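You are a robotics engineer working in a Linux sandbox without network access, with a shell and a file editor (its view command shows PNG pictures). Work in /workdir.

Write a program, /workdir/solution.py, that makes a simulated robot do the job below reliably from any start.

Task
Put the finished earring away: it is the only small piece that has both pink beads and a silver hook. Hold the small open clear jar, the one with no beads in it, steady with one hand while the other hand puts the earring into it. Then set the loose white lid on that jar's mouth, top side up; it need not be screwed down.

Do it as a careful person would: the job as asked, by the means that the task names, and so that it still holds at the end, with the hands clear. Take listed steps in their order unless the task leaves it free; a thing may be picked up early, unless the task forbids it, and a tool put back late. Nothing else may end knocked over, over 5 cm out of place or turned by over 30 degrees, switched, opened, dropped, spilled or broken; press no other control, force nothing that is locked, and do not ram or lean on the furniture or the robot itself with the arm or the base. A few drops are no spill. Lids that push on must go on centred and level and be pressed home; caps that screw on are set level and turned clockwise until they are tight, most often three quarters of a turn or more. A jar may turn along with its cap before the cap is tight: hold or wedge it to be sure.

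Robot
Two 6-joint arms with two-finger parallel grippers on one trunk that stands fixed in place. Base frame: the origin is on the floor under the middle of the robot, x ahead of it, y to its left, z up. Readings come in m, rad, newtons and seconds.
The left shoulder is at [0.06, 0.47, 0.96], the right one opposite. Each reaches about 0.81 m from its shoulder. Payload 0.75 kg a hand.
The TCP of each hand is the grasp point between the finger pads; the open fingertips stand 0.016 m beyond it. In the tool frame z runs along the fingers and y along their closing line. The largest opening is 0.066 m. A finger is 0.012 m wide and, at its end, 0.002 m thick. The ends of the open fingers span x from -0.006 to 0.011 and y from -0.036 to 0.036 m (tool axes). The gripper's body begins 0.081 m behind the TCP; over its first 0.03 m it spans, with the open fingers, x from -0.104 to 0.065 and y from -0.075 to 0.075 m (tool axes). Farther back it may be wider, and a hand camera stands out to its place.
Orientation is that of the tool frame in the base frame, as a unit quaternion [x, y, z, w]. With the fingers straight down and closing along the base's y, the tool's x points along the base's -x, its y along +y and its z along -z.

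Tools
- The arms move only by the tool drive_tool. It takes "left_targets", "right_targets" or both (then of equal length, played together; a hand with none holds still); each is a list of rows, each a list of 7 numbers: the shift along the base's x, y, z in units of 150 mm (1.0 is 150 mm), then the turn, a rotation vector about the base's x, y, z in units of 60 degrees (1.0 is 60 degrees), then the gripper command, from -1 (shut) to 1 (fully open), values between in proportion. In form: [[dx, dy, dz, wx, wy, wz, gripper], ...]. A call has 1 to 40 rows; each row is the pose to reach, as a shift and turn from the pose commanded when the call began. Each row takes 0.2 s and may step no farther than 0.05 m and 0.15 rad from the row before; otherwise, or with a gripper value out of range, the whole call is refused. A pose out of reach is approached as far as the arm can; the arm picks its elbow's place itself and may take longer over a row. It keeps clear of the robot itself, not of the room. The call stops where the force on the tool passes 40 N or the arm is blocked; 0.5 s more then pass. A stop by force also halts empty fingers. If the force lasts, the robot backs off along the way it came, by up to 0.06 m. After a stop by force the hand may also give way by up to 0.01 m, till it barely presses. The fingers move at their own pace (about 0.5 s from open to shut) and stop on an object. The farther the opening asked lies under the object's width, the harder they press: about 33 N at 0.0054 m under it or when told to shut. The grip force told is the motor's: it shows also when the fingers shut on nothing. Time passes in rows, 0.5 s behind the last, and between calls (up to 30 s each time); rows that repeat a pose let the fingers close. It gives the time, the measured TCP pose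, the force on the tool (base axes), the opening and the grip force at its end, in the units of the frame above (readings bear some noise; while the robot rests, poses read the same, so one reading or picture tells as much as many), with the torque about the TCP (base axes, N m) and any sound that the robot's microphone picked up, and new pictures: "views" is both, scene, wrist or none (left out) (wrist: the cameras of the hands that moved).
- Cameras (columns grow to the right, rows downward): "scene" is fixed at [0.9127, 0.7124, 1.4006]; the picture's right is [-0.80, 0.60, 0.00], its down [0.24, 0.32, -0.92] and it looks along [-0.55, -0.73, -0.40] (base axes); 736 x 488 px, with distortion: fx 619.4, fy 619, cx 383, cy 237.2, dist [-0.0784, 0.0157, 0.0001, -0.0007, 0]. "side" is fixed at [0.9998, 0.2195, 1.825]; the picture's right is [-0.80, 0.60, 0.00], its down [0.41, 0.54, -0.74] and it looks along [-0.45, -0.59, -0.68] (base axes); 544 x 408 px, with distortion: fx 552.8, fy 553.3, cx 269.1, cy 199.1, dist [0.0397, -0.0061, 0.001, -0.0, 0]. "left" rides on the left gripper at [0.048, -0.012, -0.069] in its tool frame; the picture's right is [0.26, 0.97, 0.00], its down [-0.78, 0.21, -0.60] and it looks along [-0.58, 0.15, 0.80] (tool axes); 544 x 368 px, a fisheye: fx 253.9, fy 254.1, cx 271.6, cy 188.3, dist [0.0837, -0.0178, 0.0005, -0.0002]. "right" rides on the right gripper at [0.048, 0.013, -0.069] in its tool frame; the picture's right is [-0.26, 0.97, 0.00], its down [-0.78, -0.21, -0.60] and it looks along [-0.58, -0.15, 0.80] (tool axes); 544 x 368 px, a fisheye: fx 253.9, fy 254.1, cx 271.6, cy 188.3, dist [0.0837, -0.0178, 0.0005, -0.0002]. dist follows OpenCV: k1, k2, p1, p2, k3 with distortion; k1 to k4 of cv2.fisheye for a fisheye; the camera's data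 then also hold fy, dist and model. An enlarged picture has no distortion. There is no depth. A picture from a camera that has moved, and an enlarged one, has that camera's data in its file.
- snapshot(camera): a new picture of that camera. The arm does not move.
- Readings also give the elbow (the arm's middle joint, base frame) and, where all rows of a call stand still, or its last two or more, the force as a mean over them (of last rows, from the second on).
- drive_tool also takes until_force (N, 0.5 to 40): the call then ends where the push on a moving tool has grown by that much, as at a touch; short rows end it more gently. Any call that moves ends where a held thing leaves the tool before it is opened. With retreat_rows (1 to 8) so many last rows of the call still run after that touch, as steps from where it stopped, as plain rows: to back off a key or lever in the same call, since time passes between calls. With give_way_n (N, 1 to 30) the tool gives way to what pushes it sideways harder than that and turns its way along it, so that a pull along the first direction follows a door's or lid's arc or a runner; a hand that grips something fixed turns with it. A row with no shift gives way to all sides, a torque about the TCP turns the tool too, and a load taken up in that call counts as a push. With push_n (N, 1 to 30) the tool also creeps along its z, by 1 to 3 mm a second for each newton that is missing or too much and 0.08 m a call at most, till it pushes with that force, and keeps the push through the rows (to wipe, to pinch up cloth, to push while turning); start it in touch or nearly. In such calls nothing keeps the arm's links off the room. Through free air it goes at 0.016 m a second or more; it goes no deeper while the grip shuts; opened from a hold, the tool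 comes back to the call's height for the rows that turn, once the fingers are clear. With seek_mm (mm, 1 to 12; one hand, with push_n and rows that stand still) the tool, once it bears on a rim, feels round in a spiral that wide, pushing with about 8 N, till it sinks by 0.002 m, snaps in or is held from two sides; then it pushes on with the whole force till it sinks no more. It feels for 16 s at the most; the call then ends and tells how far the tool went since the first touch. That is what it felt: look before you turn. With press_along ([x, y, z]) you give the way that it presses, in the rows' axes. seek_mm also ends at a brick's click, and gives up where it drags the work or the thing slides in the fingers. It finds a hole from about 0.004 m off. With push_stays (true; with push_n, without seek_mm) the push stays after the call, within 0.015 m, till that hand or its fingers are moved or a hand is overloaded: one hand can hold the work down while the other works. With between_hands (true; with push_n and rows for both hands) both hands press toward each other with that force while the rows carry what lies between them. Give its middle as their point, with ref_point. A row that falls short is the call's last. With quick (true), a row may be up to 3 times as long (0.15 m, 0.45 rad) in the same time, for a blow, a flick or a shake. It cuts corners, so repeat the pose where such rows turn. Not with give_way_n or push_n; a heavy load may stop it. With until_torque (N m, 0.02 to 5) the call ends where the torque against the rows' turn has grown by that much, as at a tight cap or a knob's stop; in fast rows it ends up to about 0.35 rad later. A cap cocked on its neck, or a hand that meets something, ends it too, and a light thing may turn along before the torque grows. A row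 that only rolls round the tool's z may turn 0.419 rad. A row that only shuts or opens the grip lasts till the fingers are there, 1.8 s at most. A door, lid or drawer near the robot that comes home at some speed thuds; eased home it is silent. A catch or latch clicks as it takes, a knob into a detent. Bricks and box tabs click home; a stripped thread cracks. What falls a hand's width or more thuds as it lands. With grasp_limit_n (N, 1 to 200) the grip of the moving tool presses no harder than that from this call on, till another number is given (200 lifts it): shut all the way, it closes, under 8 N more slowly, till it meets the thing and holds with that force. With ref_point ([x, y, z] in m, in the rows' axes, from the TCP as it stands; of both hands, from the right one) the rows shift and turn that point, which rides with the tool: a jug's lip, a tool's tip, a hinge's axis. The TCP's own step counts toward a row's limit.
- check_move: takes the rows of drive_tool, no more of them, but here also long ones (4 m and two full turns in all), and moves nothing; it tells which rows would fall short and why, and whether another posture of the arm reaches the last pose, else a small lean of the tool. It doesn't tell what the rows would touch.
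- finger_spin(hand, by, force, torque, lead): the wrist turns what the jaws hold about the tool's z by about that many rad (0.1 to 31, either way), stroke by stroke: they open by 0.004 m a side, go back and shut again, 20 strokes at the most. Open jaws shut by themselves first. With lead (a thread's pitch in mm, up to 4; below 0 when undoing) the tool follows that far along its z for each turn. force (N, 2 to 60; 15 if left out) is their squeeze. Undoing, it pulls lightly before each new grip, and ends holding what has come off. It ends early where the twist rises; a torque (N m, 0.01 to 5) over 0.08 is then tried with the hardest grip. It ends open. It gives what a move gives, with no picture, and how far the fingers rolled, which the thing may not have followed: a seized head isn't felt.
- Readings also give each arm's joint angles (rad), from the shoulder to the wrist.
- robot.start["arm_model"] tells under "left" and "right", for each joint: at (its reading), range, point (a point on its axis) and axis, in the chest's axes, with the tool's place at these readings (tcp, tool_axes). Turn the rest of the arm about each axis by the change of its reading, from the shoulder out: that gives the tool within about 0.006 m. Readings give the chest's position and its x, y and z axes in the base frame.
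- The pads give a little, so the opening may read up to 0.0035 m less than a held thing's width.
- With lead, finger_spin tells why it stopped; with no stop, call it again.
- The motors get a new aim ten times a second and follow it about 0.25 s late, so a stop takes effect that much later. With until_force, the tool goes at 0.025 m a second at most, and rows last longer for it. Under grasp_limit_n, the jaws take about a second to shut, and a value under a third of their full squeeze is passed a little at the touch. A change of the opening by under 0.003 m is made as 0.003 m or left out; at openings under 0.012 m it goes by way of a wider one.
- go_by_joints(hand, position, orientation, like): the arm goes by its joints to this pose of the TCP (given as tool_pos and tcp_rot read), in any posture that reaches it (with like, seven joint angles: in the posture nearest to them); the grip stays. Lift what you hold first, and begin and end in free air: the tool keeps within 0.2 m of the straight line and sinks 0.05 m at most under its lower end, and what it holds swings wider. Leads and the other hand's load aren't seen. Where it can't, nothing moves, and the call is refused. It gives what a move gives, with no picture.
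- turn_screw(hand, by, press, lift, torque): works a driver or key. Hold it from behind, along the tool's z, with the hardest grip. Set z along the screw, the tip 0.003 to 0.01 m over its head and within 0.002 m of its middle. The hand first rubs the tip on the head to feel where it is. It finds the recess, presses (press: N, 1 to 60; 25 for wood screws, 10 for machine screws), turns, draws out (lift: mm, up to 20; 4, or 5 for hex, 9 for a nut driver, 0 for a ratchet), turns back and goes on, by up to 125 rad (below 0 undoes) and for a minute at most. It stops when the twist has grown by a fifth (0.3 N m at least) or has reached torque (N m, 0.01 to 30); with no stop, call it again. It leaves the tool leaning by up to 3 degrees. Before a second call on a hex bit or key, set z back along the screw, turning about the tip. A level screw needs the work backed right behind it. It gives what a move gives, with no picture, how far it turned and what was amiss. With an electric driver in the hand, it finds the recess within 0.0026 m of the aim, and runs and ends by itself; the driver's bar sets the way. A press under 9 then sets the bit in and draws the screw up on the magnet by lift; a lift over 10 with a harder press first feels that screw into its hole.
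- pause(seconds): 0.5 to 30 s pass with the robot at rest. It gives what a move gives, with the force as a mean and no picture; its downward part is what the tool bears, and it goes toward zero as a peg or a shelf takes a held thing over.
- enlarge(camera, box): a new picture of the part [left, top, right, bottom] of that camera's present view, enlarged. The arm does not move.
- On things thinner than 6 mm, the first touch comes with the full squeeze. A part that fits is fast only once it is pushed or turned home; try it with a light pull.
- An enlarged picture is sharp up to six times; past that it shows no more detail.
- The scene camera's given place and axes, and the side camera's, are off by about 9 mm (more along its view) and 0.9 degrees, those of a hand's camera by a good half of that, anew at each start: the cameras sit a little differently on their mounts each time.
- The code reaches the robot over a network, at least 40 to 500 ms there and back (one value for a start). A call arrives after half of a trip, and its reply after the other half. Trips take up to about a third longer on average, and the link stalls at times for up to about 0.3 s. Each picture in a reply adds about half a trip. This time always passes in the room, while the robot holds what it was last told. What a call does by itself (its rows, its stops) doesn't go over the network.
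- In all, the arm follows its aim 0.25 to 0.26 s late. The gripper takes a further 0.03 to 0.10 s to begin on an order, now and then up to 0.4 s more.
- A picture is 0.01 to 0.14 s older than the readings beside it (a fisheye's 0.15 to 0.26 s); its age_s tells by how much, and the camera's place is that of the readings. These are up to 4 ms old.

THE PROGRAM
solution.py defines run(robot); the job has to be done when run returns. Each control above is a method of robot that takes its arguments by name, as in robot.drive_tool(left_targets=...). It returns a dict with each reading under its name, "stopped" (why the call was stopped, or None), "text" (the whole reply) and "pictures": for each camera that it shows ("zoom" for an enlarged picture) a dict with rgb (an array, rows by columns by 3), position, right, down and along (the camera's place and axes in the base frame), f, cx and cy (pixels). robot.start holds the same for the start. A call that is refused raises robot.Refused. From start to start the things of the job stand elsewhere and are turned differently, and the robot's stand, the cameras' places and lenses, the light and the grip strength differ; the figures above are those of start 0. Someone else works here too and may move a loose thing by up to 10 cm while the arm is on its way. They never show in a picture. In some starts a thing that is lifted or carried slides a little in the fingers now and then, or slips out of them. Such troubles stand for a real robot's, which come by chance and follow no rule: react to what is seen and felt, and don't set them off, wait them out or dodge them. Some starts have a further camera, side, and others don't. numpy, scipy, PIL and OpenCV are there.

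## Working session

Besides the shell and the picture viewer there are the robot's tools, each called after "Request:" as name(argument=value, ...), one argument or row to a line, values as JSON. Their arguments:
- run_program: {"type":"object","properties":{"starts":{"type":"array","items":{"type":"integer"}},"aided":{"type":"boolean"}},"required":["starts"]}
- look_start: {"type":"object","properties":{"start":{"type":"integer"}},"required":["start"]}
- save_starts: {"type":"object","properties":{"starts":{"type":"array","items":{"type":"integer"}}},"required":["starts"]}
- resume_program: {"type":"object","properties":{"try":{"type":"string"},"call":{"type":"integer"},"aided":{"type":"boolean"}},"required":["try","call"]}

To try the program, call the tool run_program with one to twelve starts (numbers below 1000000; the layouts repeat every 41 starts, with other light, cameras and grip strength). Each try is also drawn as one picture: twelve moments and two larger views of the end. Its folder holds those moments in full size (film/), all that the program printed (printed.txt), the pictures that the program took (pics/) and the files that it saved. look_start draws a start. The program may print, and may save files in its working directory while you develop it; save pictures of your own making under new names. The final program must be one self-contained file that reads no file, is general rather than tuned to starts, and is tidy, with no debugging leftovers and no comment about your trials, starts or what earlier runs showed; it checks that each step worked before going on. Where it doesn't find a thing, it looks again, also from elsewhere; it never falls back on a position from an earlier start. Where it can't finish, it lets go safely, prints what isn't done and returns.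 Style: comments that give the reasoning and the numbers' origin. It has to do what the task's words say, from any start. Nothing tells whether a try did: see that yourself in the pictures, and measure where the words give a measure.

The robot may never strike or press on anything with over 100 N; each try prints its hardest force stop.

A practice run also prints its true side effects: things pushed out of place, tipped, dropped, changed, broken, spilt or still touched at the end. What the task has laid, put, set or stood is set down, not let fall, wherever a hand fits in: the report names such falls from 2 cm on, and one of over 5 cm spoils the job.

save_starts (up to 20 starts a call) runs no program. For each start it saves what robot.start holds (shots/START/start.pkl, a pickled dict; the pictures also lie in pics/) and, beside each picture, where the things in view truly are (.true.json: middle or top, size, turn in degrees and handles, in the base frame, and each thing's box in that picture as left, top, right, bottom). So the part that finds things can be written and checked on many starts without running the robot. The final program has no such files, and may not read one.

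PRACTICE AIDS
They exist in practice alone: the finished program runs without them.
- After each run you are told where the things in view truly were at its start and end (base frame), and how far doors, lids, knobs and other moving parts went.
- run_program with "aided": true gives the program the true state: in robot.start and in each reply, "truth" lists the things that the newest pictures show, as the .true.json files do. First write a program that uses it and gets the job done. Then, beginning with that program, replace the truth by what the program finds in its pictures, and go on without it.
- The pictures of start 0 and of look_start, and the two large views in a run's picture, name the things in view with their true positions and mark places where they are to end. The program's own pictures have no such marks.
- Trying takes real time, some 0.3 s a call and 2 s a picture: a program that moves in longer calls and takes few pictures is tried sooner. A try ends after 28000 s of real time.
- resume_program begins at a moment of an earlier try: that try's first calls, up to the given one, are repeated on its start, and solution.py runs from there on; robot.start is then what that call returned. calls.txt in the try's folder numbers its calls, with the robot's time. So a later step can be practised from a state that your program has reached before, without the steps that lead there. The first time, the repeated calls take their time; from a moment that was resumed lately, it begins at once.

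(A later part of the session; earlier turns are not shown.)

```bash
cd /workdir && sed -n 1,420p solution.py
```

```text
"""Puts the finished earring into the empty jar and sets the loose lid on it.

The hands truly lie some millimetres and degrees off their readings, more than the jar's neck forgives. So each hand
camera is first calibrated against its own fingers, and every exact move is aimed with a close picture from the hand
that makes it: camera and fingers share the error, and it drops out.

1. One hand pinches the earring by its beads, so that the hook hangs ahead of the fingers.
2. The other hand holds the jar while the earring is lowered into it. A jar that only one arm reaches is brought
   nearer along the bench, or else handed over and held in the air.
3. The lid comes in tilted, slides until it catches on the neck and is let go there, so the neck itself centres it.

Each step is checked by sight or touch, and is started over if the check fails. Lengths are in m, angles in rad.
A pose is a position and `axes`, a matrix with the frame's axes as its columns.
"""
from collections import namedtuple
from contextlib import suppress
from itertools import product

import cv2
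import numpy as np
from scipy import ndimage
from scipy.optimize import least_squares
from scipy.spatial.transform import Rotation

MM = 0.001
DEG = np.pi / 180
UP = np.array([0.0, 0.0, 1.0])
ANGLES = np.arange(90) * 4 * DEG

# ---- The things; their sizes are measured in enlarged pictures.
# The clear jar (58 mm high, 46 mm wide) is known by the white ring under its neck, and its place is the middle of that
# ring's top. The lid's place is the middle of its top, the earring's the middle of its beads.
BENCH = 0.76  # the bench top; exact heights come from the size of a circle in the picture, or from a touch
NECK = 12.4 * MM  # the neck's rim over the ring
MOUTH = 17 * MM  # the neck's inner radius
SEAT = 18.5 * MM  # the top of the seated lid over the ring
BEAD = 3 * MM  # the beads' middle over the bench
PIVOT = 7.9 * MM  # from the beads' middle to the loop in which the hook swings
HOOK = 0.96 * MM * np.array([0, 3.8, 9 + 2.7j, 10.2 + 7j, 12.5 + 9.9j, 15.5 + 10.3j, 18.5 + 8j, 20.2 + 3.5j, 21.7,
                             29.4 - 6.6j])  # the wire, traced from that loop on, as x + iy
# What the gripper may read on each thing: its width, less the 3.5 mm that the pads give.
WIDTHS = {"earring": (3 * MM, 8 * MM), "jar": (36 * MM, 49 * MM), "lid": (40 * MM, 49 * MM)}

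# A round thing is a set of circles. `height` counts from the thing's place. A rounded edge shows `rounding` outside its
# circle. Outward, the picture gets brighter (sign 1), darker (-1) or either (0). Of some circles only the near half (1)
# or the far half (-1) shows. In the shade of a hand, an edge may be brighter or darker than what lies behind it.
Edge = namedtuple("Edge", "radius height rounding sign half")
Round = namedtuple("Round", "name height edges")
JAR = Round("jar", 45.6 * MM, [Edge(21.2 * MM, -1.15 * MM, 1.15 * MM, -1, 0), Edge(19.5 * MM, 0, 0, 1, 0)])
SHADED_JAR = JAR._replace(edges=[edge._replace(sign=0) for edge in JAR.edges])
JAR_AND_RIM = JAR._replace(edges=SHADED_JAR.edges + [Edge(17.65 * MM, NECK, 0, 1, 1), Edge(18.35 * MM, NECK, 0, -1, 1)])
LID = Round("lid", 12 * MM, [Edge(21.3 * MM, -MM, 0.8 * MM, -1, 0)])
SHADED_LID = LID._replace(edges=[Edge(21.3 * MM, -MM, 0.9 * MM, 0, -1), Edge(21.4 * MM, -0.2 * MM, 0, 0, 1),
                                 Edge(22.2 * MM, -12 * MM, 0, 0, 1)])
CLOSED_JAR = LID._replace(edges=SHADED_LID.edges + [Edge(21.2 * MM, -SEAT - 1.15 * MM, 1.15 * MM, 0, 1)])

# ---- The robot.
OPEN = 0.066  # the largest opening
TIPS = np.array([3.7 * MM, 0, 16 * MM])  # between the fingertips, in the tool frame, as the hand cameras show them
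TIP_HALF = 4.8 * MM  # half a fingertip's width
PADS = TIPS - [0, 0, 7 * MM]  # where the pads meet the jar
# The joints count as in Arm.joints. Their limits are the arm model's, narrowed to keep off a straight elbow or wrist.
LIMITS = np.array([[-3.05, 0.153, 0.25, -3.05, 0.2, -3.05], [3.05, 3.19, 2.91, 3.05, 2.2, 3.05]])
SLACK = np.array([3.5, 21, 7, 3, 5, 3]) * 0.001  # how far friction leaves each joint short of its command, as read

# ---- The way of working.
CARRY = BENCH + 0.105  # fingertips at this height take the lid or the dangling earring over the jars
SEARCH = BENCH + 0.16  # from here a hand camera shows the 10 cm by which a thing may be moved
LOOKS = (0, 0), (60, 30), (-60, 30)  # (aside, slant) in degrees: a clear jar may show poorly from one side
SHARED = 0.68  # up to this far from its shoulder, an arm reaches the bench with its elbow well bent
MEETING = np.array([0.34, 0, BENCH + 0.14])  # a place in the air that both arms reach from the side
# Grips of the jar: the hand's leans in degrees, the best first, and the pads' depth under the ring. A hand at the ring
# leaves the foot free for the other one.
BY_BODY = (55, 50, 60), 22 * MM
BY_FOOT = (55, 50, 60), 30 * MM
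BY_RING = (40,), 0.0
TILT = 14 * DEG  # puts one edge of the lid 5 mm over the neck's rim and the other 5 mm under it


class Trouble(Exception):
    """A step has not worked out."""


class NotFound(Trouble):
    """A search of the whole bench was fruitless."""


# ======================================================= Geometry

def unit(v):
    return v / np.linalg.norm(v, axis=-1, keepdims=True)


def level(v):
    return unit(v * [1, 1, 0])


def heading(angle):
    return np.array([np.cos(angle), np.sin(angle), 0.0])


def bearing(v):
    return np.arctan2(v[1], v[0])


def apart(a, b):
    """The distance of two points, seen from above."""
    return np.hypot(*(a - b)[:2])


def turn(vector):
    return Rotation.from_rotvec(vector).as_matrix()


def rotvec(matrix):
    return Rotation.from_matrix(matrix).as_rotvec()


def about(axis, angle):
    """The turn about x, y or z (0, 1, 2)."""
    c, s = np.cos(angle), np.sin(angle)
    i, j = (axis + 1) % 3, (axis + 2) % 3
    matrix = np.eye(3)
    matrix[i, i], matrix[i, j], matrix[j, i], matrix[j, j] = c, -s, s, c
    return matrix


def spokes(axis):
    """Unit vectors all round a nearly upright axis."""
    first = unit(np.cross([0, 1, 0], axis))
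    return np.cos(ANGLES)[:, None] * first + np.sin(ANGLES)[:, None] * np.cross(axis, first)


def cylinder(top, axis, radius, length):
    rim = top + radius * spokes(axis)
    return np.vstack([rim, rim - length * axis])


def cheapest(options):
    """Of tuples that begin with a cost, the one with the least."""
    return min(options, key=lambda option: option[0])


def best(options):
    """The cheapest option without its cost, which has to be finite."""
    cost, *choice = cheapest(options)
    if not np.isfinite(cost):
        raise Trouble("no pose is in reach")
    return choice


def shortfall(value, wanted, least):
    """A cost: 0 from the wanted value up, 1 at the least one, infinite below that."""
    return np.inf if value < least else (max(0, wanted - value) / (wanted - least)) ** 2


# ======================================================= Pictures

class View:
    """A hand camera's picture, fisheye or enlarged, with the camera's pose."""

    def __init__(self, picture, position, axes):
        self.position, self.axes = position, axes
        self.rgb = picture["rgb"].astype(np.float32)
        self.grey = self.rgb.mean(2)
        self.f = np.array([picture["f"], picture.get("fy", picture["f"])])
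        self.centre = np.array([picture["cx"], picture["cy"]])
        self.fisheye = picture["dist"] if picture.get("model") == "fisheye" else None

    def project(self, points):
        p = (points - self.position) @ self.axes
        if self.fisheye is None:
            scale = 1 / np.maximum(p[..., 2], 1e-6)
        else:
            radius = np.hypot(p[..., 0], p[..., 1]) + 1e-12
            angle = np.arctan2(radius, p[..., 2])
            scale = angle * np.polyval([*self.fisheye[::-1], 1], angle ** 2) / radius
        return self.centre + self.f * p[..., :2] * scale[..., None]

    def on_level(self, point, height):
        """Where the line of sight through the point has that height."""
        ray = point - self.position
        return self.position + ray * (height - self.position[2]) / ray[2]

    def silhouette(self, body):
        """A mask of the picture for the convex hull of some points."""
        hull = cv2.convexHull(np.clip(self.project(body), -5000, 5000).astype(np.int32))
        return cv2.fillConvexPoly(np.zeros(self.grey.shape, np.float32), hull, 1)

    def brightness(self, hidden=()):
        """Log brightness, whose steps don't depend on the light; NaN on the black fingers and on `hidden` bodies."""
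        size = max(3, int(self.f[0] / 60) | 1)  # dark things under a degree wide are wires or edges, not fingers
        dark = (self.grey < 0.45 * np.percentile(self.grey, 80)).astype(np.uint8)
        dark = cv2.morphologyEx(dark, cv2.MORPH_OPEN, np.ones((size, size)))
        dark = sum((self.silhouette(body) for body in hidden), cv2.dilate(dark, np.ones((size + 2, size + 2))))
        smooth = cv2.GaussianBlur(self.grey, (0, 0), max(0.6, self.f[0] / 600))
        return np.where(dark == 0, np.log(smooth + 5), np.nan).astype(np.float32)

    def pinkness(self):
        """How much red and blue both exceed green; the bench's own white takes out the camera's colour cast."""
        white = np.median(self.rgb[self.grey > np.percentile(self.grey, 60)], 0)
        rgb = cv2.GaussianBlur(self.rgb / white, (0, 0), 0.8) + 0.1
        return np.log(np.minimum(rgb[..., 0], rgb[..., 2]) / rgb[..., 1]).astype(np.float32)


class TopView:
    """A square of a plane, in cells that are `step` wide, on which things have their true shape and size."""

    def __init__(self, view, centre, half, step, axes=np.eye(3)):
        self.step, self.middle = step, int(half / step)
        ticks = np.arange(-self.middle, self.middle + 1) * step
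        x, y = np.meshgrid(ticks, ticks)
        self.points = centre + np.stack([x, y, 0 * x], -1) @ axes.T
        self.pixels = view.project(self.points)

    def of(self, image):
        return sample(image, self.pixels)


def sample(image, pixels):
    """The image's values at the pixels; NaN outside it."""
    uv = np.clip(pixels, -9, 9999).astype(np.float32)
    return cv2.remap(image, uv[..., 0], uv[..., 1], cv2.INTER_LINEAR, borderValue=np.nan)


def outward_normals(view, points, inner_points):
    """A curve's pixels, and its normals in the picture that point away from the inner points."""
    pixels = view.project(points)
    normals = unit(np.gradient(pixels, axis=0)[:, ::-1] * [1, -1])
    return pixels, normals * np.sign(((pixels - view.project(inner_points)) * normals).sum())


def find_edges(image, pixels, normals, reach, sign=1):
    """The steepest step in brightness along each normal, to a fraction of a pixel, and its strength (NaN if hidden)."""
    steps = np.linspace(-1, 1, max(17, int(8 * reach) | 1)) * reach
    rise = np.gradient(sample(image, pixels[:, None] + steps[None, :, None] * normals[:, None]), steps, axis=1)
    seen = np.isfinite(rise).all(1)
    rise = np.nan_to_num(sign * rise if sign else np.abs(rise))
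    peak, top = rise.argmax(1), rise.max(1)
    excess = rise - 0.6 * top[:, None]
    humps = np.cumsum(excess < 0, 1)
    weights = np.clip(excess, 0, None) * (humps == np.take_along_axis(humps, peak[:, None], 1))
    offsets = (weights * steps).sum(1) / (weights.sum(1) + 1e-9)
    inside = (peak > 0) & (peak < len(steps) - 1)
    return pixels + offsets[:, None] * normals, np.where(seen, top * inside, np.nan)


# ======================================================= The hand

def finger_edges(width):
    """(points, way into the finger) of the edges that a hand camera sees, in the tool frame, traced in its pictures."""
    edges = []
    for side in (1, -1):
        front, back = (TIPS + [x, side * width / 2, 0] for x in (TIP_HALF, -TIP_HALF))
        edges.append((front + (back - front) * np.linspace(0.2, 0.8, 6)[:, None], [0, side, 0]))
        depth = np.linspace(4, 45, 20)[:, None] * MM
        edges.append((back + depth * [-0.355, side * 0.096, -1], [1, side, 0]))
        depth = np.linspace(4, 34, 16)[:, None] * MM
        edges.append((front + [0, side * 2.2 * MM, 0] + depth * [0.207, side * 0.415, -1], [-1, -side, 0]))
    return edges


def calibrate_mount(picture, tool_position, tool_axes, width):
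    """The camera's true pose in the tool frame: the one that puts the fingers' edges where its picture has them."""
    position = tool_axes.T @ (picture["position"] - tool_position)
    axes = tool_axes.T @ turn(rotvec(np.transpose([picture[key] for key in ("right", "down", "along")])))
    view = View(picture, position, axes)
    image = cv2.GaussianBlur(view.grey, (0, 0), 0.6)
    edges = finger_edges(width)
    points = np.vstack([edge for edge, _ in edges])

    def move_camera(x):
        view.position, view.axes = position + x[:3], turn(x[3:]) @ axes

    x = np.zeros(6)
    for reach in (40, 25, 12, 5, 4):  # pixels, from coarse to fine
        move_camera(x)
        curves = [outward_normals(view, edge, edge + MM * np.array(inward)) for edge, inward in edges]
        pixels, normals = map(np.vstack, zip(*curves))
        found, strength = find_edges(image, pixels, normals, reach)

        def misfit(x):
            # The fingers hardly tell a turn from a shift, so the turn is held to its stated half degree.
            move_camera(x)
            gaps = ((view.project(points) - found) * normals).sum(1)[strength > 6]
            return np.r_[gaps, x[:3] / 0.02, x[3:] / (0.01 if reach < 10 else 0.002)]
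        x = least_squares(misfit, x, loss="cauchy", f_scale=reach / 10, x_scale=0.01).x
    move_camera(x)
    return view.position, view.axes


def finger_points(width, depths):
    """The fingers' outer corners at these depths behind the tips, in the tool frame. They taper as in finger_edges."""
    return TIPS + [(x, side * (width / 2 + 2.2 * MM + 0.415 * min(depth, 0.06)), -depth)
                   for depth in depths for side in (1, -1)
                   for x in (-TIP_HALF - 0.42 * min(depth, 0.06), TIP_HALF + 0.207 * depth)]


def hand_points(width):
    """The hand's outline from the tips back, in the tool frame: fingers, rail, camera, motor and wrist."""
    rail = [(x, y, depth) for x in (-0.025, 0.04) for y in np.linspace(-0.075, 0.075, 7) for depth in (0.088, 0.115)]
    profile = [(0.048, 0.08), (0.065, 0.09), (0.065, 0.12),  # the body's stated bounds, its shape as in pictures
               (-0.055, 0.095), (-0.075, 0.104), (-0.093, 0.113), (-0.104, 0.133)]
    body = [(x, y, depth) for y in (-0.022, 0, 0.022) for x, depth in profile]
    wrist = [(*0.04 * heading(angle)[:2], depth) for angle in ANGLES[::15] for depth in (0.15, 0.19, 0.23)]
    behind = np.array(rail + body + wrist) * [1, 1, -1] + [0, 0, TIPS[2]]
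    return np.vstack([finger_points(width, np.linspace(0, 0.088, 9)), behind])


def clearance(points, posts):
    """The least distance from upright posts (top, radius) and from the robot's platform (to x 0.16, up to z 0.87)."""
    gaps = [np.hypot(np.maximum(0, points[:, 0] - 0.16), np.maximum(0, points[:, 2] - 0.87)).min()]
    for top, radius in posts:
        aside = np.linalg.norm(points[:, :2] - top[:2], axis=1) - radius
        gaps.append(np.hypot(np.maximum(0, aside), np.maximum(0, points[:, 2] - top[2])).min())
    return min(gaps)


def stance(facing, lean=0.0, sway=0.0):
    """Tool axes, fingers down, with the camera's side toward the bearing `facing`; the hand leans to that side."""
    return about(2, facing) @ about(0, sway) @ about(1, lean) @ np.diag([1.0, -1.0, -1.0])


# ======================================================= Seeing the jar and the lid

Fit = namedtuple("Fit", "centre axis quality seen")  # the shares of the outline that match, and that are in sight


def round_candidates(view, image, thing, around, wide):
    """(score, centre, axis) of circles like the thing's, the best first. Their size tells how near they are."""
    if wide:
        half, step, tilts, scales = 0.3, MM, [0], 1.07 ** np.arange(-2, 3)
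    else:  # the hand may be tilted 6 degrees against its reading
        half, step, tilts, scales = 0.08, 0.6 * MM, [-0.1, 0, 0.1], 1.06 ** np.arange(-5, 6)
    ticks = np.arange(-int(0.033 / step), int(0.033 / step) + 1) * step
    offsets = ticks + 1j * ticks[:, None]
    kernels = []
    for scale in scales:
        kernel = 0
        for edge in thing.edges:
            band = np.exp(-0.5 * ((abs(offsets) - scale * (edge.radius + edge.rounding)) / (0.8 * MM)) ** 2)
            kernel += edge.sign * band / band.sum() / len(thing.edges)
        kernels.append(kernel * np.exp(1j * np.angle(offsets)))
    found = []
    for tilt in product(tilts, tilts, [0]):
        top = TopView(view, around, half, step, turn(tilt))
        gy, gx = map(np.nan_to_num, np.gradient(cv2.GaussianBlur(top.of(image), (0, 0), 0.7)))
        slope = np.hypot(gx, gy)
        # White on white gives faint edges, so any slope over about 1 % a millimetre counts in full.
        field = slope / (slope + 0.012 * step / MM) * np.exp(1j * np.arctan2(gy, gx))
        scores = [sum(cv2.filter2D(np.float32(part(field)), -1, np.float32(part(kernel)))
                      for part in (np.real, np.imag)) for kernel in kernels]
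        score, which = np.max(scores, 0), np.argmax(scores, 0)
        for peak in zip(*np.nonzero((score == ndimage.maximum_filter(score, int(0.012 / step))) & (score > 0.04))):
            centre = view.position + (top.points[peak] - view.position) / scales[which[peak]]
            found.append((score[peak], centre, turn(tilt) @ UP))
    return sorted(found, key=lambda candidate: -candidate[0])


def circle_edges(view, image, circle, edge, reach):
    """Where the picture has a circle's edge: (pixels, normals, strength a millimetre, pixels a metre across it)."""
    pixels, outward = outward_normals(view, circle, circle.mean(0))
    across = unit(np.cross(np.gradient(circle, axis=0), circle - view.position))
    scale = np.abs(((view.project(circle + 0.1 * MM * across) - pixels) * outward).sum(1)) / (0.1 * MM)
    shift = outward * (edge.rounding * scale)[:, None]
    found, rise = find_edges(image, pixels + shift, outward, max(1.5, reach * scale.mean()), edge.sign)
    return found - shift, outward, rise * scale * MM, scale


def fit_round(view, image, thing, centre, axis, tilt_doubt=0.05, pinned=np.zeros(3)):
    """Moves and tilts the thing until its circles lie on the picture's edges, but not along or toward `pinned`."""
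    rays = spokes(axis)
    frame = np.array([rays[0], np.cross(axis, rays[0])])
    near = np.where(rays @ unit(view.position - centre) > 0.2, 1, -1)
    used = np.concatenate([near * edge.half >= 0 for edge in thing.edges])

    def circles(x):
        tilt = turn(x[3:] @ frame)
        return [x[:3] + (edge.radius * rays + edge.height * axis) @ tilt.T for edge in thing.edges]

    def gaps(x):
        return ((view.project(np.vstack(circles(x))[used]) - found) * normals).sum(1) / scales

    def misfit(x):
        held = (x[:3] - centre) @ pinned / (0.5 * MM), np.cross(x[3:] @ frame, axis) @ pinned / 0.02
        edges = weight * np.arcsinh(gaps(x) / (reach / 5)) / 2  # stray edges count for little
        return np.r_[edges, x[3:] / tilt_doubt, (x[:3] - start[:3]) / 0.02, held]

    start = np.r_[centre, 0, 0]
    for reach in np.geomspace(2.5 * MM, 0.8 * MM, 4):
        parts = [circle_edges(view, image, circle, edge, reach) for circle, edge in zip(circles(start), thing.edges)]
        found, normals, strength, scales = (np.concatenate(part)[used] for part in zip(*parts))
        seen, strength = np.isfinite(strength), np.nan_to_num(strength)
        weight = np.clip(strength / max(np.percentile(strength, 75), 0.02), 0, 1)
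        start = least_squares(misfit, start, x_scale=0.01, loss="soft_l1", f_scale=0.5, max_nfev=12).x
    # An edge matches within 0.3 mm or half a pixel, and in full from a step of 3 % a millimetre on.
    match = (np.abs(gaps(start)) < max(0.3 * MM, 0.5 / scales.mean())) * np.clip(strength / 0.03, 0, 1)
    return Fit(start[:3], turn(start[3:] @ frame) @ axis, match.sum() / max(seen.sum(), 0.6 * len(seen)), seen.mean())


def is_flat(view, image, fit):
    """True if nothing stands out within the circle: a lid's top, unlike a dish, a jar or the lid's hollow side."""
    values = sample(image, view.project(fit.centre + np.arange(2, 19, 2)[:, None, None] * MM * spokes(fit.axis)))
    return np.mean(np.abs(np.diff(values, axis=0)) > 0.032) < 0.1


def close_fit(view, thing, around, hidden=()):
    """The jar or the lid in a close picture; None unless over half of its outline matches, at about that height."""
    image = view.brightness(hidden)
    guesses = [guess for _, *guess in round_candidates(view, image, thing, around, wide=False)]
    fits = [fit_round(view, image, thing, *guess) for guess in guesses[:4]]
    if thing is JAR and all(fit.quality < 0.8 for fit in fits):
        fits += [fit_round(view, image, JAR_AND_RIM, *guess) for guess in guesses[:10]]
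    fits = [fit for fit in fits if abs(fit.centre[2] - around[2]) < 0.03
            and (fit.quality > 0.52 if thing is JAR else fit.quality > 0.6 and is_flat(view, image, fit))]
    return max(fits, key=lambda fit: fit.quality, default=None)


def looks_closed(view, seat, axis):
    """True if the lid and the ring under it match as one body, with that axis and within 15 mm beside that seat.
```

View /workdir/runs/062_start310/film.png

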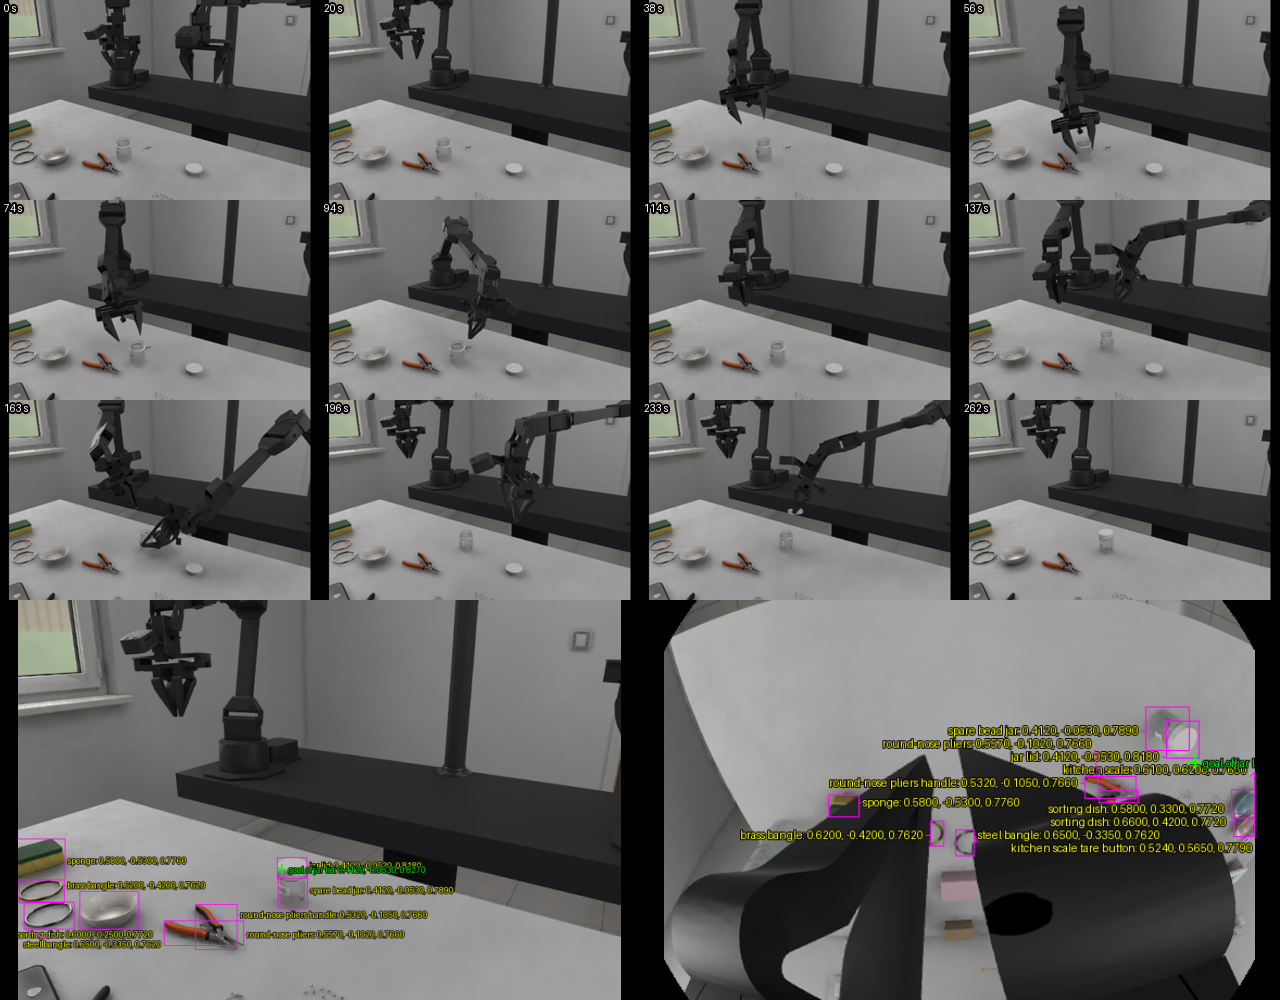

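```bash
cd /workdir && sed -n 420,850p solution.py
```

```text
    """True if the lid and the ring under it match as one body, with that axis and within 15 mm beside that seat.

    A seated lid matches by two thirds or more; one that has lodged on the neck's rim, 12 degrees askew, by about half.
    """
    image, ticks = view.brightness(), np.arange(-15, 16, 3) * MM
    for shift in sorted(product(ticks, ticks, [0]), key=np.linalg.norm):
        fit = fit_round(view, image, CLOSED_JAR, seat + shift, axis, tilt_doubt=0.002)
        if fit.quality > 0.58 and abs((fit.centre - seat) @ axis) < 4 * MM:
            return True
    return False


def plumb(fit, point):
    """The middle of an upright thing, as a hand with this point has to go to it.

    The thing's tilt in the picture is truly the hand's own error; turning it back about the hand takes the error out.
    """
    return point + turn(np.cross(fit.axis, UP)) @ (fit.centre - point)


# ======================================================= Seeing the earring

def pink_spots(view, around, half):
    """(centre, bearing of the long axis, area times pinkness) of the bead-sized pink spots on the level of `around`."""
    top = TopView(view, around, half, MM if half > 0.07 else 0.25 * MM)
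    pink = np.nan_to_num(top.of(view.pinkness()))
    labels, _ = ndimage.label(pink > 0.03)  # just over the pictures' grain
    spots = []
    for number, box in enumerate(ndimage.find_objects(labels), 1):
        values = np.where(labels[box] == number, pink[box], 0)
        inside = values > 0.45 * values.max()
        area = inside.sum() * top.step ** 2
        if 15 * MM ** 2 < area < 150 * MM ** 2 and values.max() > 0.045:
            points = top.points[box][inside]
            long_axis = np.linalg.eigh(np.cov(points[:, :2].T))[1][:, 1]
            spots.append((points.mean(0), bearing(long_axis), area * values.max()))
    return spots


def pink_amount(view, body):
    """Area times pinkness, as for the spots, within the outline of a convex body."""
    pink = view.pinkness() * view.silhouette(body)
    return pink[pink > 0.04].sum() * (np.linalg.norm(body.mean(0) - view.position) / view.f[0]) ** 2


def wire_map(view, top, hidden):
    """From 0 to 1, how near a thin line is; silver wire shows darker or brighter than the bench."""
    grey = cv2.GaussianBlur(np.log(np.nan_to_num(top.of(view.grey)) + 5).astype(np.float32), (0, 0), 1.0)
    disc = cv2.getStructuringElement(cv2.MORPH_ELLIPSE, (11, 11))  # 2 mm, wider than the wire
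    ridge = np.maximum(*(cv2.morphologyEx(grey, kind, disc) for kind in (cv2.MORPH_BLACKHAT, cv2.MORPH_TOPHAT)))
    ridge = np.clip((ridge - 2 * np.median(ridge)) / 0.1, 0, 1) * np.isfinite(top.of(view.brightness(hidden)))
    return cv2.GaussianBlur(cv2.dilate(ridge, np.ones((5, 5))), (0, 0), 2.0)


def fit_hook(view, centre, angle, sides, hidden=()):
    """Tries the hook at both ends of the beads, swung to every angle, and bent to each side (0 if it stands on edge).

    Gives the share of it that lies on wire, the share of wire in its surroundings (clutter matches any hook), the
    bearing from the beads to the hook, and the side.
    """
    top = TopView(view, centre - 2 * MM * UP, 0.045, 0.2 * MM)
    along, across, _ = np.moveaxis((top.points - centre) @ about(2, angle), -1, 0)
    lines = wire_map(view, top, hidden) * ((abs(along) > 5 * MM) | (abs(across) > 2.5 * MM))  # facets aren't wire

    def on_wire(points):
        cells = (np.rint(part / top.step).astype(int) + top.middle for part in (points.imag, points.real))
        return lines[tuple(np.clip(cell, 0, 2 * top.middle) for cell in cells)]

    def grid(ticks):
        return (ticks + 1j * ticks[:, None]).ravel()

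    lengths = np.r_[0, np.cumsum(abs(np.diff(HOOK)))]
    swings = np.exp(1j * np.arange(-130, 131, 2)[:, None] * DEG)
    hook = np.interp(np.linspace(2 * MM, lengths[-1], 50), lengths, HOOK)
    shifts = grid(np.linspace(-1.4, 1.4, 5) * MM)[:, None, None]
    fits = []
    for end, side, scale in product((angle, angle + np.pi), sides, (0.93, 1.0, 1.07)):
        hooks = PIVOT + (hook.real + 1j * side * hook.imag) * swings
        wires = ((scale * hooks + shifts) * np.exp(1j * end)).reshape(-1, 50)
        cover = on_wire(wires).mean(1)
        fits.append((cover.max(), end, side, wires[cover.argmax()]))
    cover, end, side, wire = max(fits, key=lambda fit: fit[0])
    around = grid(np.arange(-40, 41) * MM)
    beads = np.linspace(-9, 8, 9) * MM * np.exp(1j * end)
    distance = np.minimum(abs(around[:, None] - wire).min(1), abs(around[:, None] - beads).min(1) - 2 * MM)
    return cover, on_wire(around[(3 * MM < distance) & (distance < 8 * MM)]).mean(), end, side


def sightings(view):
    """For each thing, (likeness, place) of what looks like it in a wide picture. Only a close look makes sure."""
    middle = view.on_level(view.position + view.axes @ [0, -0.3, 1], BENCH)  # the fingers fill the picture's foot
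    image = view.brightness()

    def rounds(thing):
        around = middle + thing.height * UP
        fits = [(score, fit_round(view, image, thing, *guess))
                for score, *guess in round_candidates(view, image, thing, around, wide=True)[:7]]
        return [(score * fit.quality, view.on_level(fit.centre, around[2]))
                for score, fit in fits if abs(fit.centre[2] - around[2]) < 0.045]

    def without(found, least, rivals, most):
        return [(likeness, place) for likeness, place in found if likeness > least
                and not any(rival > most and apart(place, other) < 0.04 for rival, other in rivals)]

    # Ring and lid are equally wide, so each is dropped where the other matches well. The earring's pink comes to about
    # 5.3 square millimetres, and it lies alone, unlike the beads in a dish.
    jars, lids = rounds(JAR), rounds(LID)
    spots = pink_spots(view, middle + BEAD * UP, 0.3)
    earrings = [(np.exp(-abs(np.log(amount / (5.3 * MM ** 2)))) / sum(apart(place, p) < 0.1 for p, *_ in spots), place)
                for place, _, amount in spots if amount > 2 * MM ** 2]
    return {"jar": without(jars, 0.09, lids, 0.5), "lid": without(lids, 0.25, jars, 0.2), "earring": earrings}


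# ======================================================= An arm

# A held thing in the tool frame: its place (the earring's is its loop), its axis, and the side to which a hook's tail
# hangs.
Grasp = namedtuple("Grasp", "point axis tail", defaults=[None, None])


class Arm:
    """Moves one arm to the millimetre in spite of its soft joints, and takes its pictures."""

    def __init__(self, robot, side):
        self.robot, self.side = robot, side
        model = robot.start["arm_model"][side]
        shoulder, elbow, wrist = (np.array(model["point"][k]) for k in (1, 3, 5))
        self.shoulder = shoulder + robot.start["chest position"]
        self.outward = np.sign(shoulder[1])
        self.upper, self.fore, self.hand = map(np.linalg.norm, (elbow - shoulder, wrist - elbow, model["tcp"] - wrist))
        self.read(robot.start)
        self.aim = self.position, self.axes  # the pose last commanded
        self.lag = np.array([-SLACK, SLACK])  # command less reading, after a joint has moved down, and up
        self.opening = self.width  # the opening to command
        self.load, self.grasp = None, None  # the name of what is held, and how
        self.origins = {}  # the poses in which things were taken off the bench
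        self.setbacks = []  # the joint positions in which steps have failed
        self.first_picture = robot.start["pictures"][side]
        self.mount = calibrate_mount(self.first_picture, self.position, self.axes, self.width)

    def read(self, reply):
        self.position = np.array(reply[self.side + "_tool_pos"])
        self.axes = Rotation.from_quat(reply[self.side + "_tcp_rot"]).as_matrix()
        self.width = reply[self.side + "_gripper_width"]
        self.q = self.joints(self.position, self.axes)

    def at(self, point):
        """Where a point of the tool frame is."""
        return self.position + self.axes @ point

    # ---- Kinematics

    def joints(self, position, axes):
        """Elbow up: the arm's bearing, the upper arm's rise, the elbow's bend; the wrist's roll, bend and roll."""
        wrist = position - self.hand * axes[:, 2] - self.shoulder
        span = np.linalg.norm(wrist)
        swing, rise = bearing(wrist), np.arcsin(wrist[2] / span)
        upper, fore = (np.arccos(np.clip((a * a + span * span - b * b) / (2 * a * span), -1, 1))
                       for a, b in ((self.upper, self.fore), (self.fore, self.upper)))
        m = (about(2, swing) @ about(1, np.pi / 2 - rise + fore)).T @ axes
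        return np.array([swing, rise + upper, upper + fore,
                         bearing(m[:, 2]), np.arccos(np.clip(m[2, 2], -1, 1)), np.arctan2(m[2, 1], -m[2, 0])])

    def pose(self, q):
        upper, fore = (about(2, q[0]) @ about(1, np.pi / 2 - rise) for rise in (q[1], q[1] - q[2]))
        axes = fore @ about(2, q[3]) @ about(1, q[4]) @ about(2, q[5])
        return self.shoulder + self.upper * upper[:, 2] + self.fore * fore[:, 2] + self.hand * axes[:, 2], axes

    def strain(self, position, axes, rise=0.0, look=None, margin=0.2):
        """A cost of the pose: for a stretched elbow, and for joints near their limits.

        The limits also count on the way up from it, and on the way to the position `look`. Postures near one in which
        a step has failed cost more, so that the next try doesn't fail in the same way.
        """
        ends = [position + rise * UP] * (rise > 0) + [look] * (look is not None)
        q = np.array([self.joints(p, axes) for p in [position, *ends, *((position + end) / 2 for end in ends)]])
        if np.ptp(q, axis=0).max() > 1.2:  # the wrist would flip on the way
            return np.inf
        spare = min((q - LIMITS[0]).min(), (LIMITS[1] - q).min())
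        shunned = sum(np.exp(-np.sum((q[0] - failed) ** 2) / 0.6 ** 2) for failed in self.setbacks)
        return shortfall(spare, margin, 0.03) + 3 * shortfall(q[0, 2], 0.95, 0.3) + 0.5 * shunned

    def twist(self, position, axes):
        """How far the wrist is rolled."""
        return np.abs(self.joints(position, axes)[[3, 5]]).sum()

    # ---- Moving

    def drive(self, poses, **options):
        """Commands the poses, in rows just under drive_tool's limits of 0.05 m and 0.15 rad, 40 to a call."""
        path = [self.aim]
        for position, axes in poses:
            shift, twist = position - path[-1][0], rotvec(axes @ path[-1][1].T)
            count = int(max(np.linalg.norm(shift) / 0.045, np.linalg.norm(twist) / 0.14)) + 1
            path += [(position - k / count * shift, turn(-k / count * twist) @ axes) for k in reversed(range(count))]
        grip = np.clip(2 * self.opening / OPEN - 1, -1, 1)
        for first in range(1, len(path), 40):
            part = path[first:first + 40]
            rows = [np.r_[(position - self.aim[0]) / 0.15, rotvec(axes @ self.aim[1].T) / (60 * DEG), grip].tolist()
                    for position, axes in part]
            reply = self.robot.drive_tool(**{self.side + "_targets": rows}, **options)
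            self.read(reply)
            self.aim = part[-1]
            reason = reply["stopped"] or next((key for key in reply if "out of reach" in key), None)
            if reason:
                self.aim = self.pose(self.q + self.lag.mean(0))
                raise Trouble(f"the {self.side} hand was stopped: {reason}")

    def follow(self, path, free=True):
        """Goes through joint positions, commanding each joint ahead by its lag in the way that it moves.

        A move that ends in `free` air then takes that lead back, so that the arm doesn't creep on, and what it missed
        by corrects the lags. Long moves tell of the sag, which shifts both lags; short ones more of the friction.
        """
        start, goal = self.q, path[-1]
        if (goal < LIMITS[0] - 0.1).any() or (goal > LIMITS[1]).any():
            self.setbacks.append(goal)
            raise Trouble(f"the {self.side} hand cannot get there")
        way, before, aims = np.zeros(6), start, []
        for q in path:
            moving = np.abs(q - before) > 0.0008  # half a millimetre at the hand
            way, before = np.where(moving, np.sign(q - before), way), np.where(moving, q, before)
            aims.append(q + self.lag.mean(0) + way * (self.lag[1] - self.lag[0]) / 2)
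        aims += [aims[-1]] * 2 + ([goal + self.lag.mean(0)] if free else [])
        self.drive([self.pose(q) for q in aims])
        if free:
            far = min(1.0, np.abs(goal - start)[:3].max() / 0.1)
            miss = np.clip((0.6 + 0.4 * far) * (goal - self.q), -0.03, 0.03) * np.abs(way)
            down, up = self.lag + miss * np.where([way < 0, way > 0], 1, far)
            band = np.clip(up - down, 1.4 * SLACK, 2.8 * SLACK)
            self.lag = np.clip(np.where(way > 0, [up - band, up], [down, down + band]), -0.08, 0.08)

    @staticmethod
    def shares(steps):
        """How much of a move is done after each row. The last row is short, so that the arm doesn't overshoot."""
        count = int(steps) + 1
        return np.r_[np.arange(1, count), count - 0.3, count] / count

    def line(self, position, axes=None, step=0.02, free=True):
        shift = position - self.position
        twist = np.zeros(3) if axes is None else rotvec(axes @ self.axes.T)
        shares = self.shares(max(np.linalg.norm(shift) / step, np.linalg.norm(twist) / 0.1))
        self.follow([self.joints(self.position + s * shift, turn(s * twist) @ self.axes) for s in shares], free)

    def swing(self, position, axes):
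        """A long move by the joints, which stays within their limits; for the most part as high as its higher end."""
        change = self.joints(position, axes) - self.q
        high = max(self.position[2], position[2])
        path = []
        for s in self.shares(np.abs(change / [0.05, 0.06, 0.08, 0.12, 0.12, 0.12]).max()):
            q = self.q + s * change
            midway, midway_axes = self.pose(q)
            midway[2] = max(midway[2], np.interp(s, [0, 0.3, 0.7, 1], [self.position[2], high, high, position[2]]))
            path.append(np.r_[self.joints(midway, midway_axes)[:3], q[3:]])
        self.follow(path)

    def place(self, point, target, axes, within=1.2 * MM, tries=3, step=0.015):
        """Brings a point of the tool to the target."""
        for _ in range(tries):
            self.line(target - axes @ point, axes, step)
            if np.linalg.norm(self.at(point) - target) < within:
                break

    def nudge(self, point, target, within=1.1 * MM):
        """The same for the last millimetres. The shoulder, whose friction is the largest, rests; the hand leans."""
        for _ in range(5):
            leant = turn(0.02 * heading(self.q[0] + np.pi / 2)) @ self.axes
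            first, second = (self.joints(target - axes @ point, axes) for axes in (self.axes, leant))
            self.follow([first + (second - first) * np.clip((self.q - first)[1] / (second - first)[1], -3, 3)])
            if np.linalg.norm((self.at(point) - target) * [0.6, 0.6, 1]) < within:  # the height matters most
                break

    def sweep(self, point, distance):
        """A slow move to the side by the first joint alone, which keeps the height exactly."""
        angle = distance / apart(self.at(point), self.shoulder)
        self.follow([self.q + [share * angle, 0, 0, 0, 0, 0] for share in np.linspace(0.2, 1, 5)])

    def touch_down(self, point, target, axes, stride=4 * MM):
        """Lowers the point, plumb over the target, until it gets there or is held up; True if it is held up.

        Friction drowns a light touch in the force reading, but the touch shows as a hand that falls behind.
        """
        height = self.at(point)[2]
        while height > target[2]:
            height -= stride
            before = self.at(point)[2]
            self.line(np.r_[target[:2], height] - axes @ point, axes, stride, free=False)
            if before - self.at(point)[2] < 0.3 * stride and self.at(point)[2] - height > 3 * MM:
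                self.rest(2 * MM)
                return True
        self.rest()
        return False

    def rest(self, lift=0.0):
        """Commands the pose that the arm has, so that it presses on nothing."""
        self.drive([self.pose(self.joints(self.position + lift * UP, self.axes) + self.lag.mean(0))] * 2)

    # ---- Gripping

    def grip(self, opening, **options):
        self.opening = opening
        self.drive([self.aim] * 4, **options)

    def take(self, name, force, grasp):
        """Shuts the fingers, and checks by their width that they hold the thing."""
        self.grip(0, grasp_limit_n=force)
        least, most = WIDTHS[name]
        if not least < self.width < most:
            self.grip(min(OPEN, most + 0.012))
            raise Trouble(f"the {name} is not in the fingers")
        self.load, self.grasp = name, grasp
        if self.position[2] < BENCH + 0.075:
            self.origins[name] = self.position, self.axes

    def release(self, opening):
        self.load = None
        self.grip(opening)

    # ---- Looking

    def vantage(self, target, axes, point, height):
        """The position with the tool's point that high over the target, and the target in sight beside the fingers."""
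        eye, ray = self.mount[0] * [1, 0, 1], axes @ [-0.13, 0, 1]
        return target + ray * (height + (axes @ (eye - point))[2]) / ray[2] - axes @ eye

    def view(self, picture=None):
        """The given picture or a new one, with the camera's calibrated pose."""
        picture = picture or self.robot.snapshot(camera=self.side)["pictures"][self.side]
        return View(picture, self.at(self.mount[0]), self.axes @ self.mount[1])

    def close_view(self, point, radius):
        """An enlarged picture round a point. It is sharp down to a box of about 80 pixels."""
        wide = self.view(self.first_picture)
        size = np.array(wide.grey.shape[::-1])
        half = np.clip(radius / np.linalg.norm(point - wide.position) * wide.f[0], 40, 150)
        middle = np.clip(wide.project(point), half, size - half)
        box = [int(v) for v in np.r_[middle - half, middle + half]]
        return self.view(self.robot.enlarge(camera=self.side, box=box)["pictures"]["zoom"])


# ======================================================= The job

def deepest(axes, loop):
    """How far from the middle of the jar's rim the fingertips go to let the earring go as low as they can.

    The opened fingers keep 2.5 mm from the neck, and the hook's loop (from the tips) stays well within the mouth.
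    """
    fingers = (finger_points(11 * MM, np.arange(0, 0.04, 0.002)) - TIPS) @ axes.T
    way = level(axes[:, 2] + 0.01 * axes[:, 0])
    for depth in np.arange(14, -8, -1) * MM:
        options = []
        for shift in np.arange(-8, 9) * MM:
            points = fingers + shift * way - depth * UP
            inward = MOUTH - np.hypot(points[:, 0], points[:, 1])
            gap = np.where(points[:, 2] < 0, inward, np.hypot(np.maximum(inward, 0), points[:, 2])).min()
            if gap > 2.5 * MM and apart(loop, -shift * way) < 9 * MM:
                options.append((-gap, shift * way - depth * UP))
        if options:
            return best(options)[0]
    return 8 * MM * UP - loop * [1, 1, 0]


class Job:
    """The steps of the job. Each goes on from the present state, so it can be started over after any trouble."""

    def __init__(self, robot):
        self.arms = [Arm(robot, "left"), Arm(robot, "right")]
        self.hints = {name: [] for name in WIDTHS}  # sightings in wide pictures
        self.place = {}  # where each thing was last seen from near, or left
        self.lifter = None  # the arm that took the jar into the air, and has to put it back
        self.empty_pink = None  # the pink in the held jar, just before the earring went to it
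        self.troubles = Trouble, robot.Refused, ValueError  # ValueError: a fit that ran away
        for arm in self.arms:
            self.observe(arm.view(arm.first_picture))

    def other(self, arm):
        return self.arms[arm is self.arms[0]]

    def holding(self, name):
        return next((arm for arm in self.arms if arm.load == name), None)

    def nearest(self, point):
        """The arm to look or work there: the nearer one, but a free one if that reaches."""
        def rank(arm):
            distance = apart(arm.shoulder, point)
            return arm.load == "jar", bool(arm.load) or distance > SHARED + 0.04, distance
        return min(self.arms, key=rank)

    def posts(self, *names):
        """Those of the round things that stand about, as obstacles."""
        return [(self.place[name] + (NECK * UP if name == "jar" else 0), 23 * MM)
                for name in names if name in self.place and not self.holding(name)]

    # ---- Getting about

    def rise(self, arm, height=CARRY):
        """Straight up to carrying height; at the jar, far enough for a dangling hook to clear the neck."""
        tips = arm.at(TIPS)
        if arm.load != "jar" and "jar" in self.place and apart(tips, self.place["jar"]) < 0.05:
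            height = max(height, self.place["jar"][2] + 0.06)
        if tips[2] < height - 0.008:
            arm.line(arm.position + (height - tips[2]) * UP)

    def travel(self, arm, position, axes):
        self.rise(arm)
        arm.swing(position, axes)

    def park(self, arm):
        """High in front of the arm's own shoulder, clear of the bench and of the other arm."""
        position = arm.shoulder + [0.27, -0.08 * arm.outward, 0.06]
        if np.linalg.norm(arm.position - position) > 0.05:
            self.travel(arm, position, stance(np.pi - 0.3 * arm.outward))

    def make_room(self, worker, point):
        """Takes the other hand out of the way. With a load it stays low and over the bench, in case that slips."""
        arm = self.other(worker)
        spot = arm.at(TIPS)
        if not arm.load:
            self.park(arm)
        elif arm.load == "jar":
            if apart(spot, point) < 0.3:
                self.carry_jar(arm, MEETING + [0, 0.22 * arm.outward, 0])
        elif apart(spot, point) < 0.19:  # each hand is 0.15 m wide
            spot[1:] = point[1] + 0.2 * arm.outward, max(spot[2], CARRY)
            stances = {lean: stance(bearing(arm.shoulder - spot), lean * DEG) for lean in range(0, 50, 5)}
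            axes, = best([(lean / 20 + arm.strain(spot - axes @ TIPS, axes), axes) for lean, axes in stances.items()])
            self.travel(arm, spot - axes @ TIPS, axes)

    def look_from(self, arm, position, axes):
        """Takes the camera there, with the fingers empty and open so that they hide little."""
        if arm.load:
```

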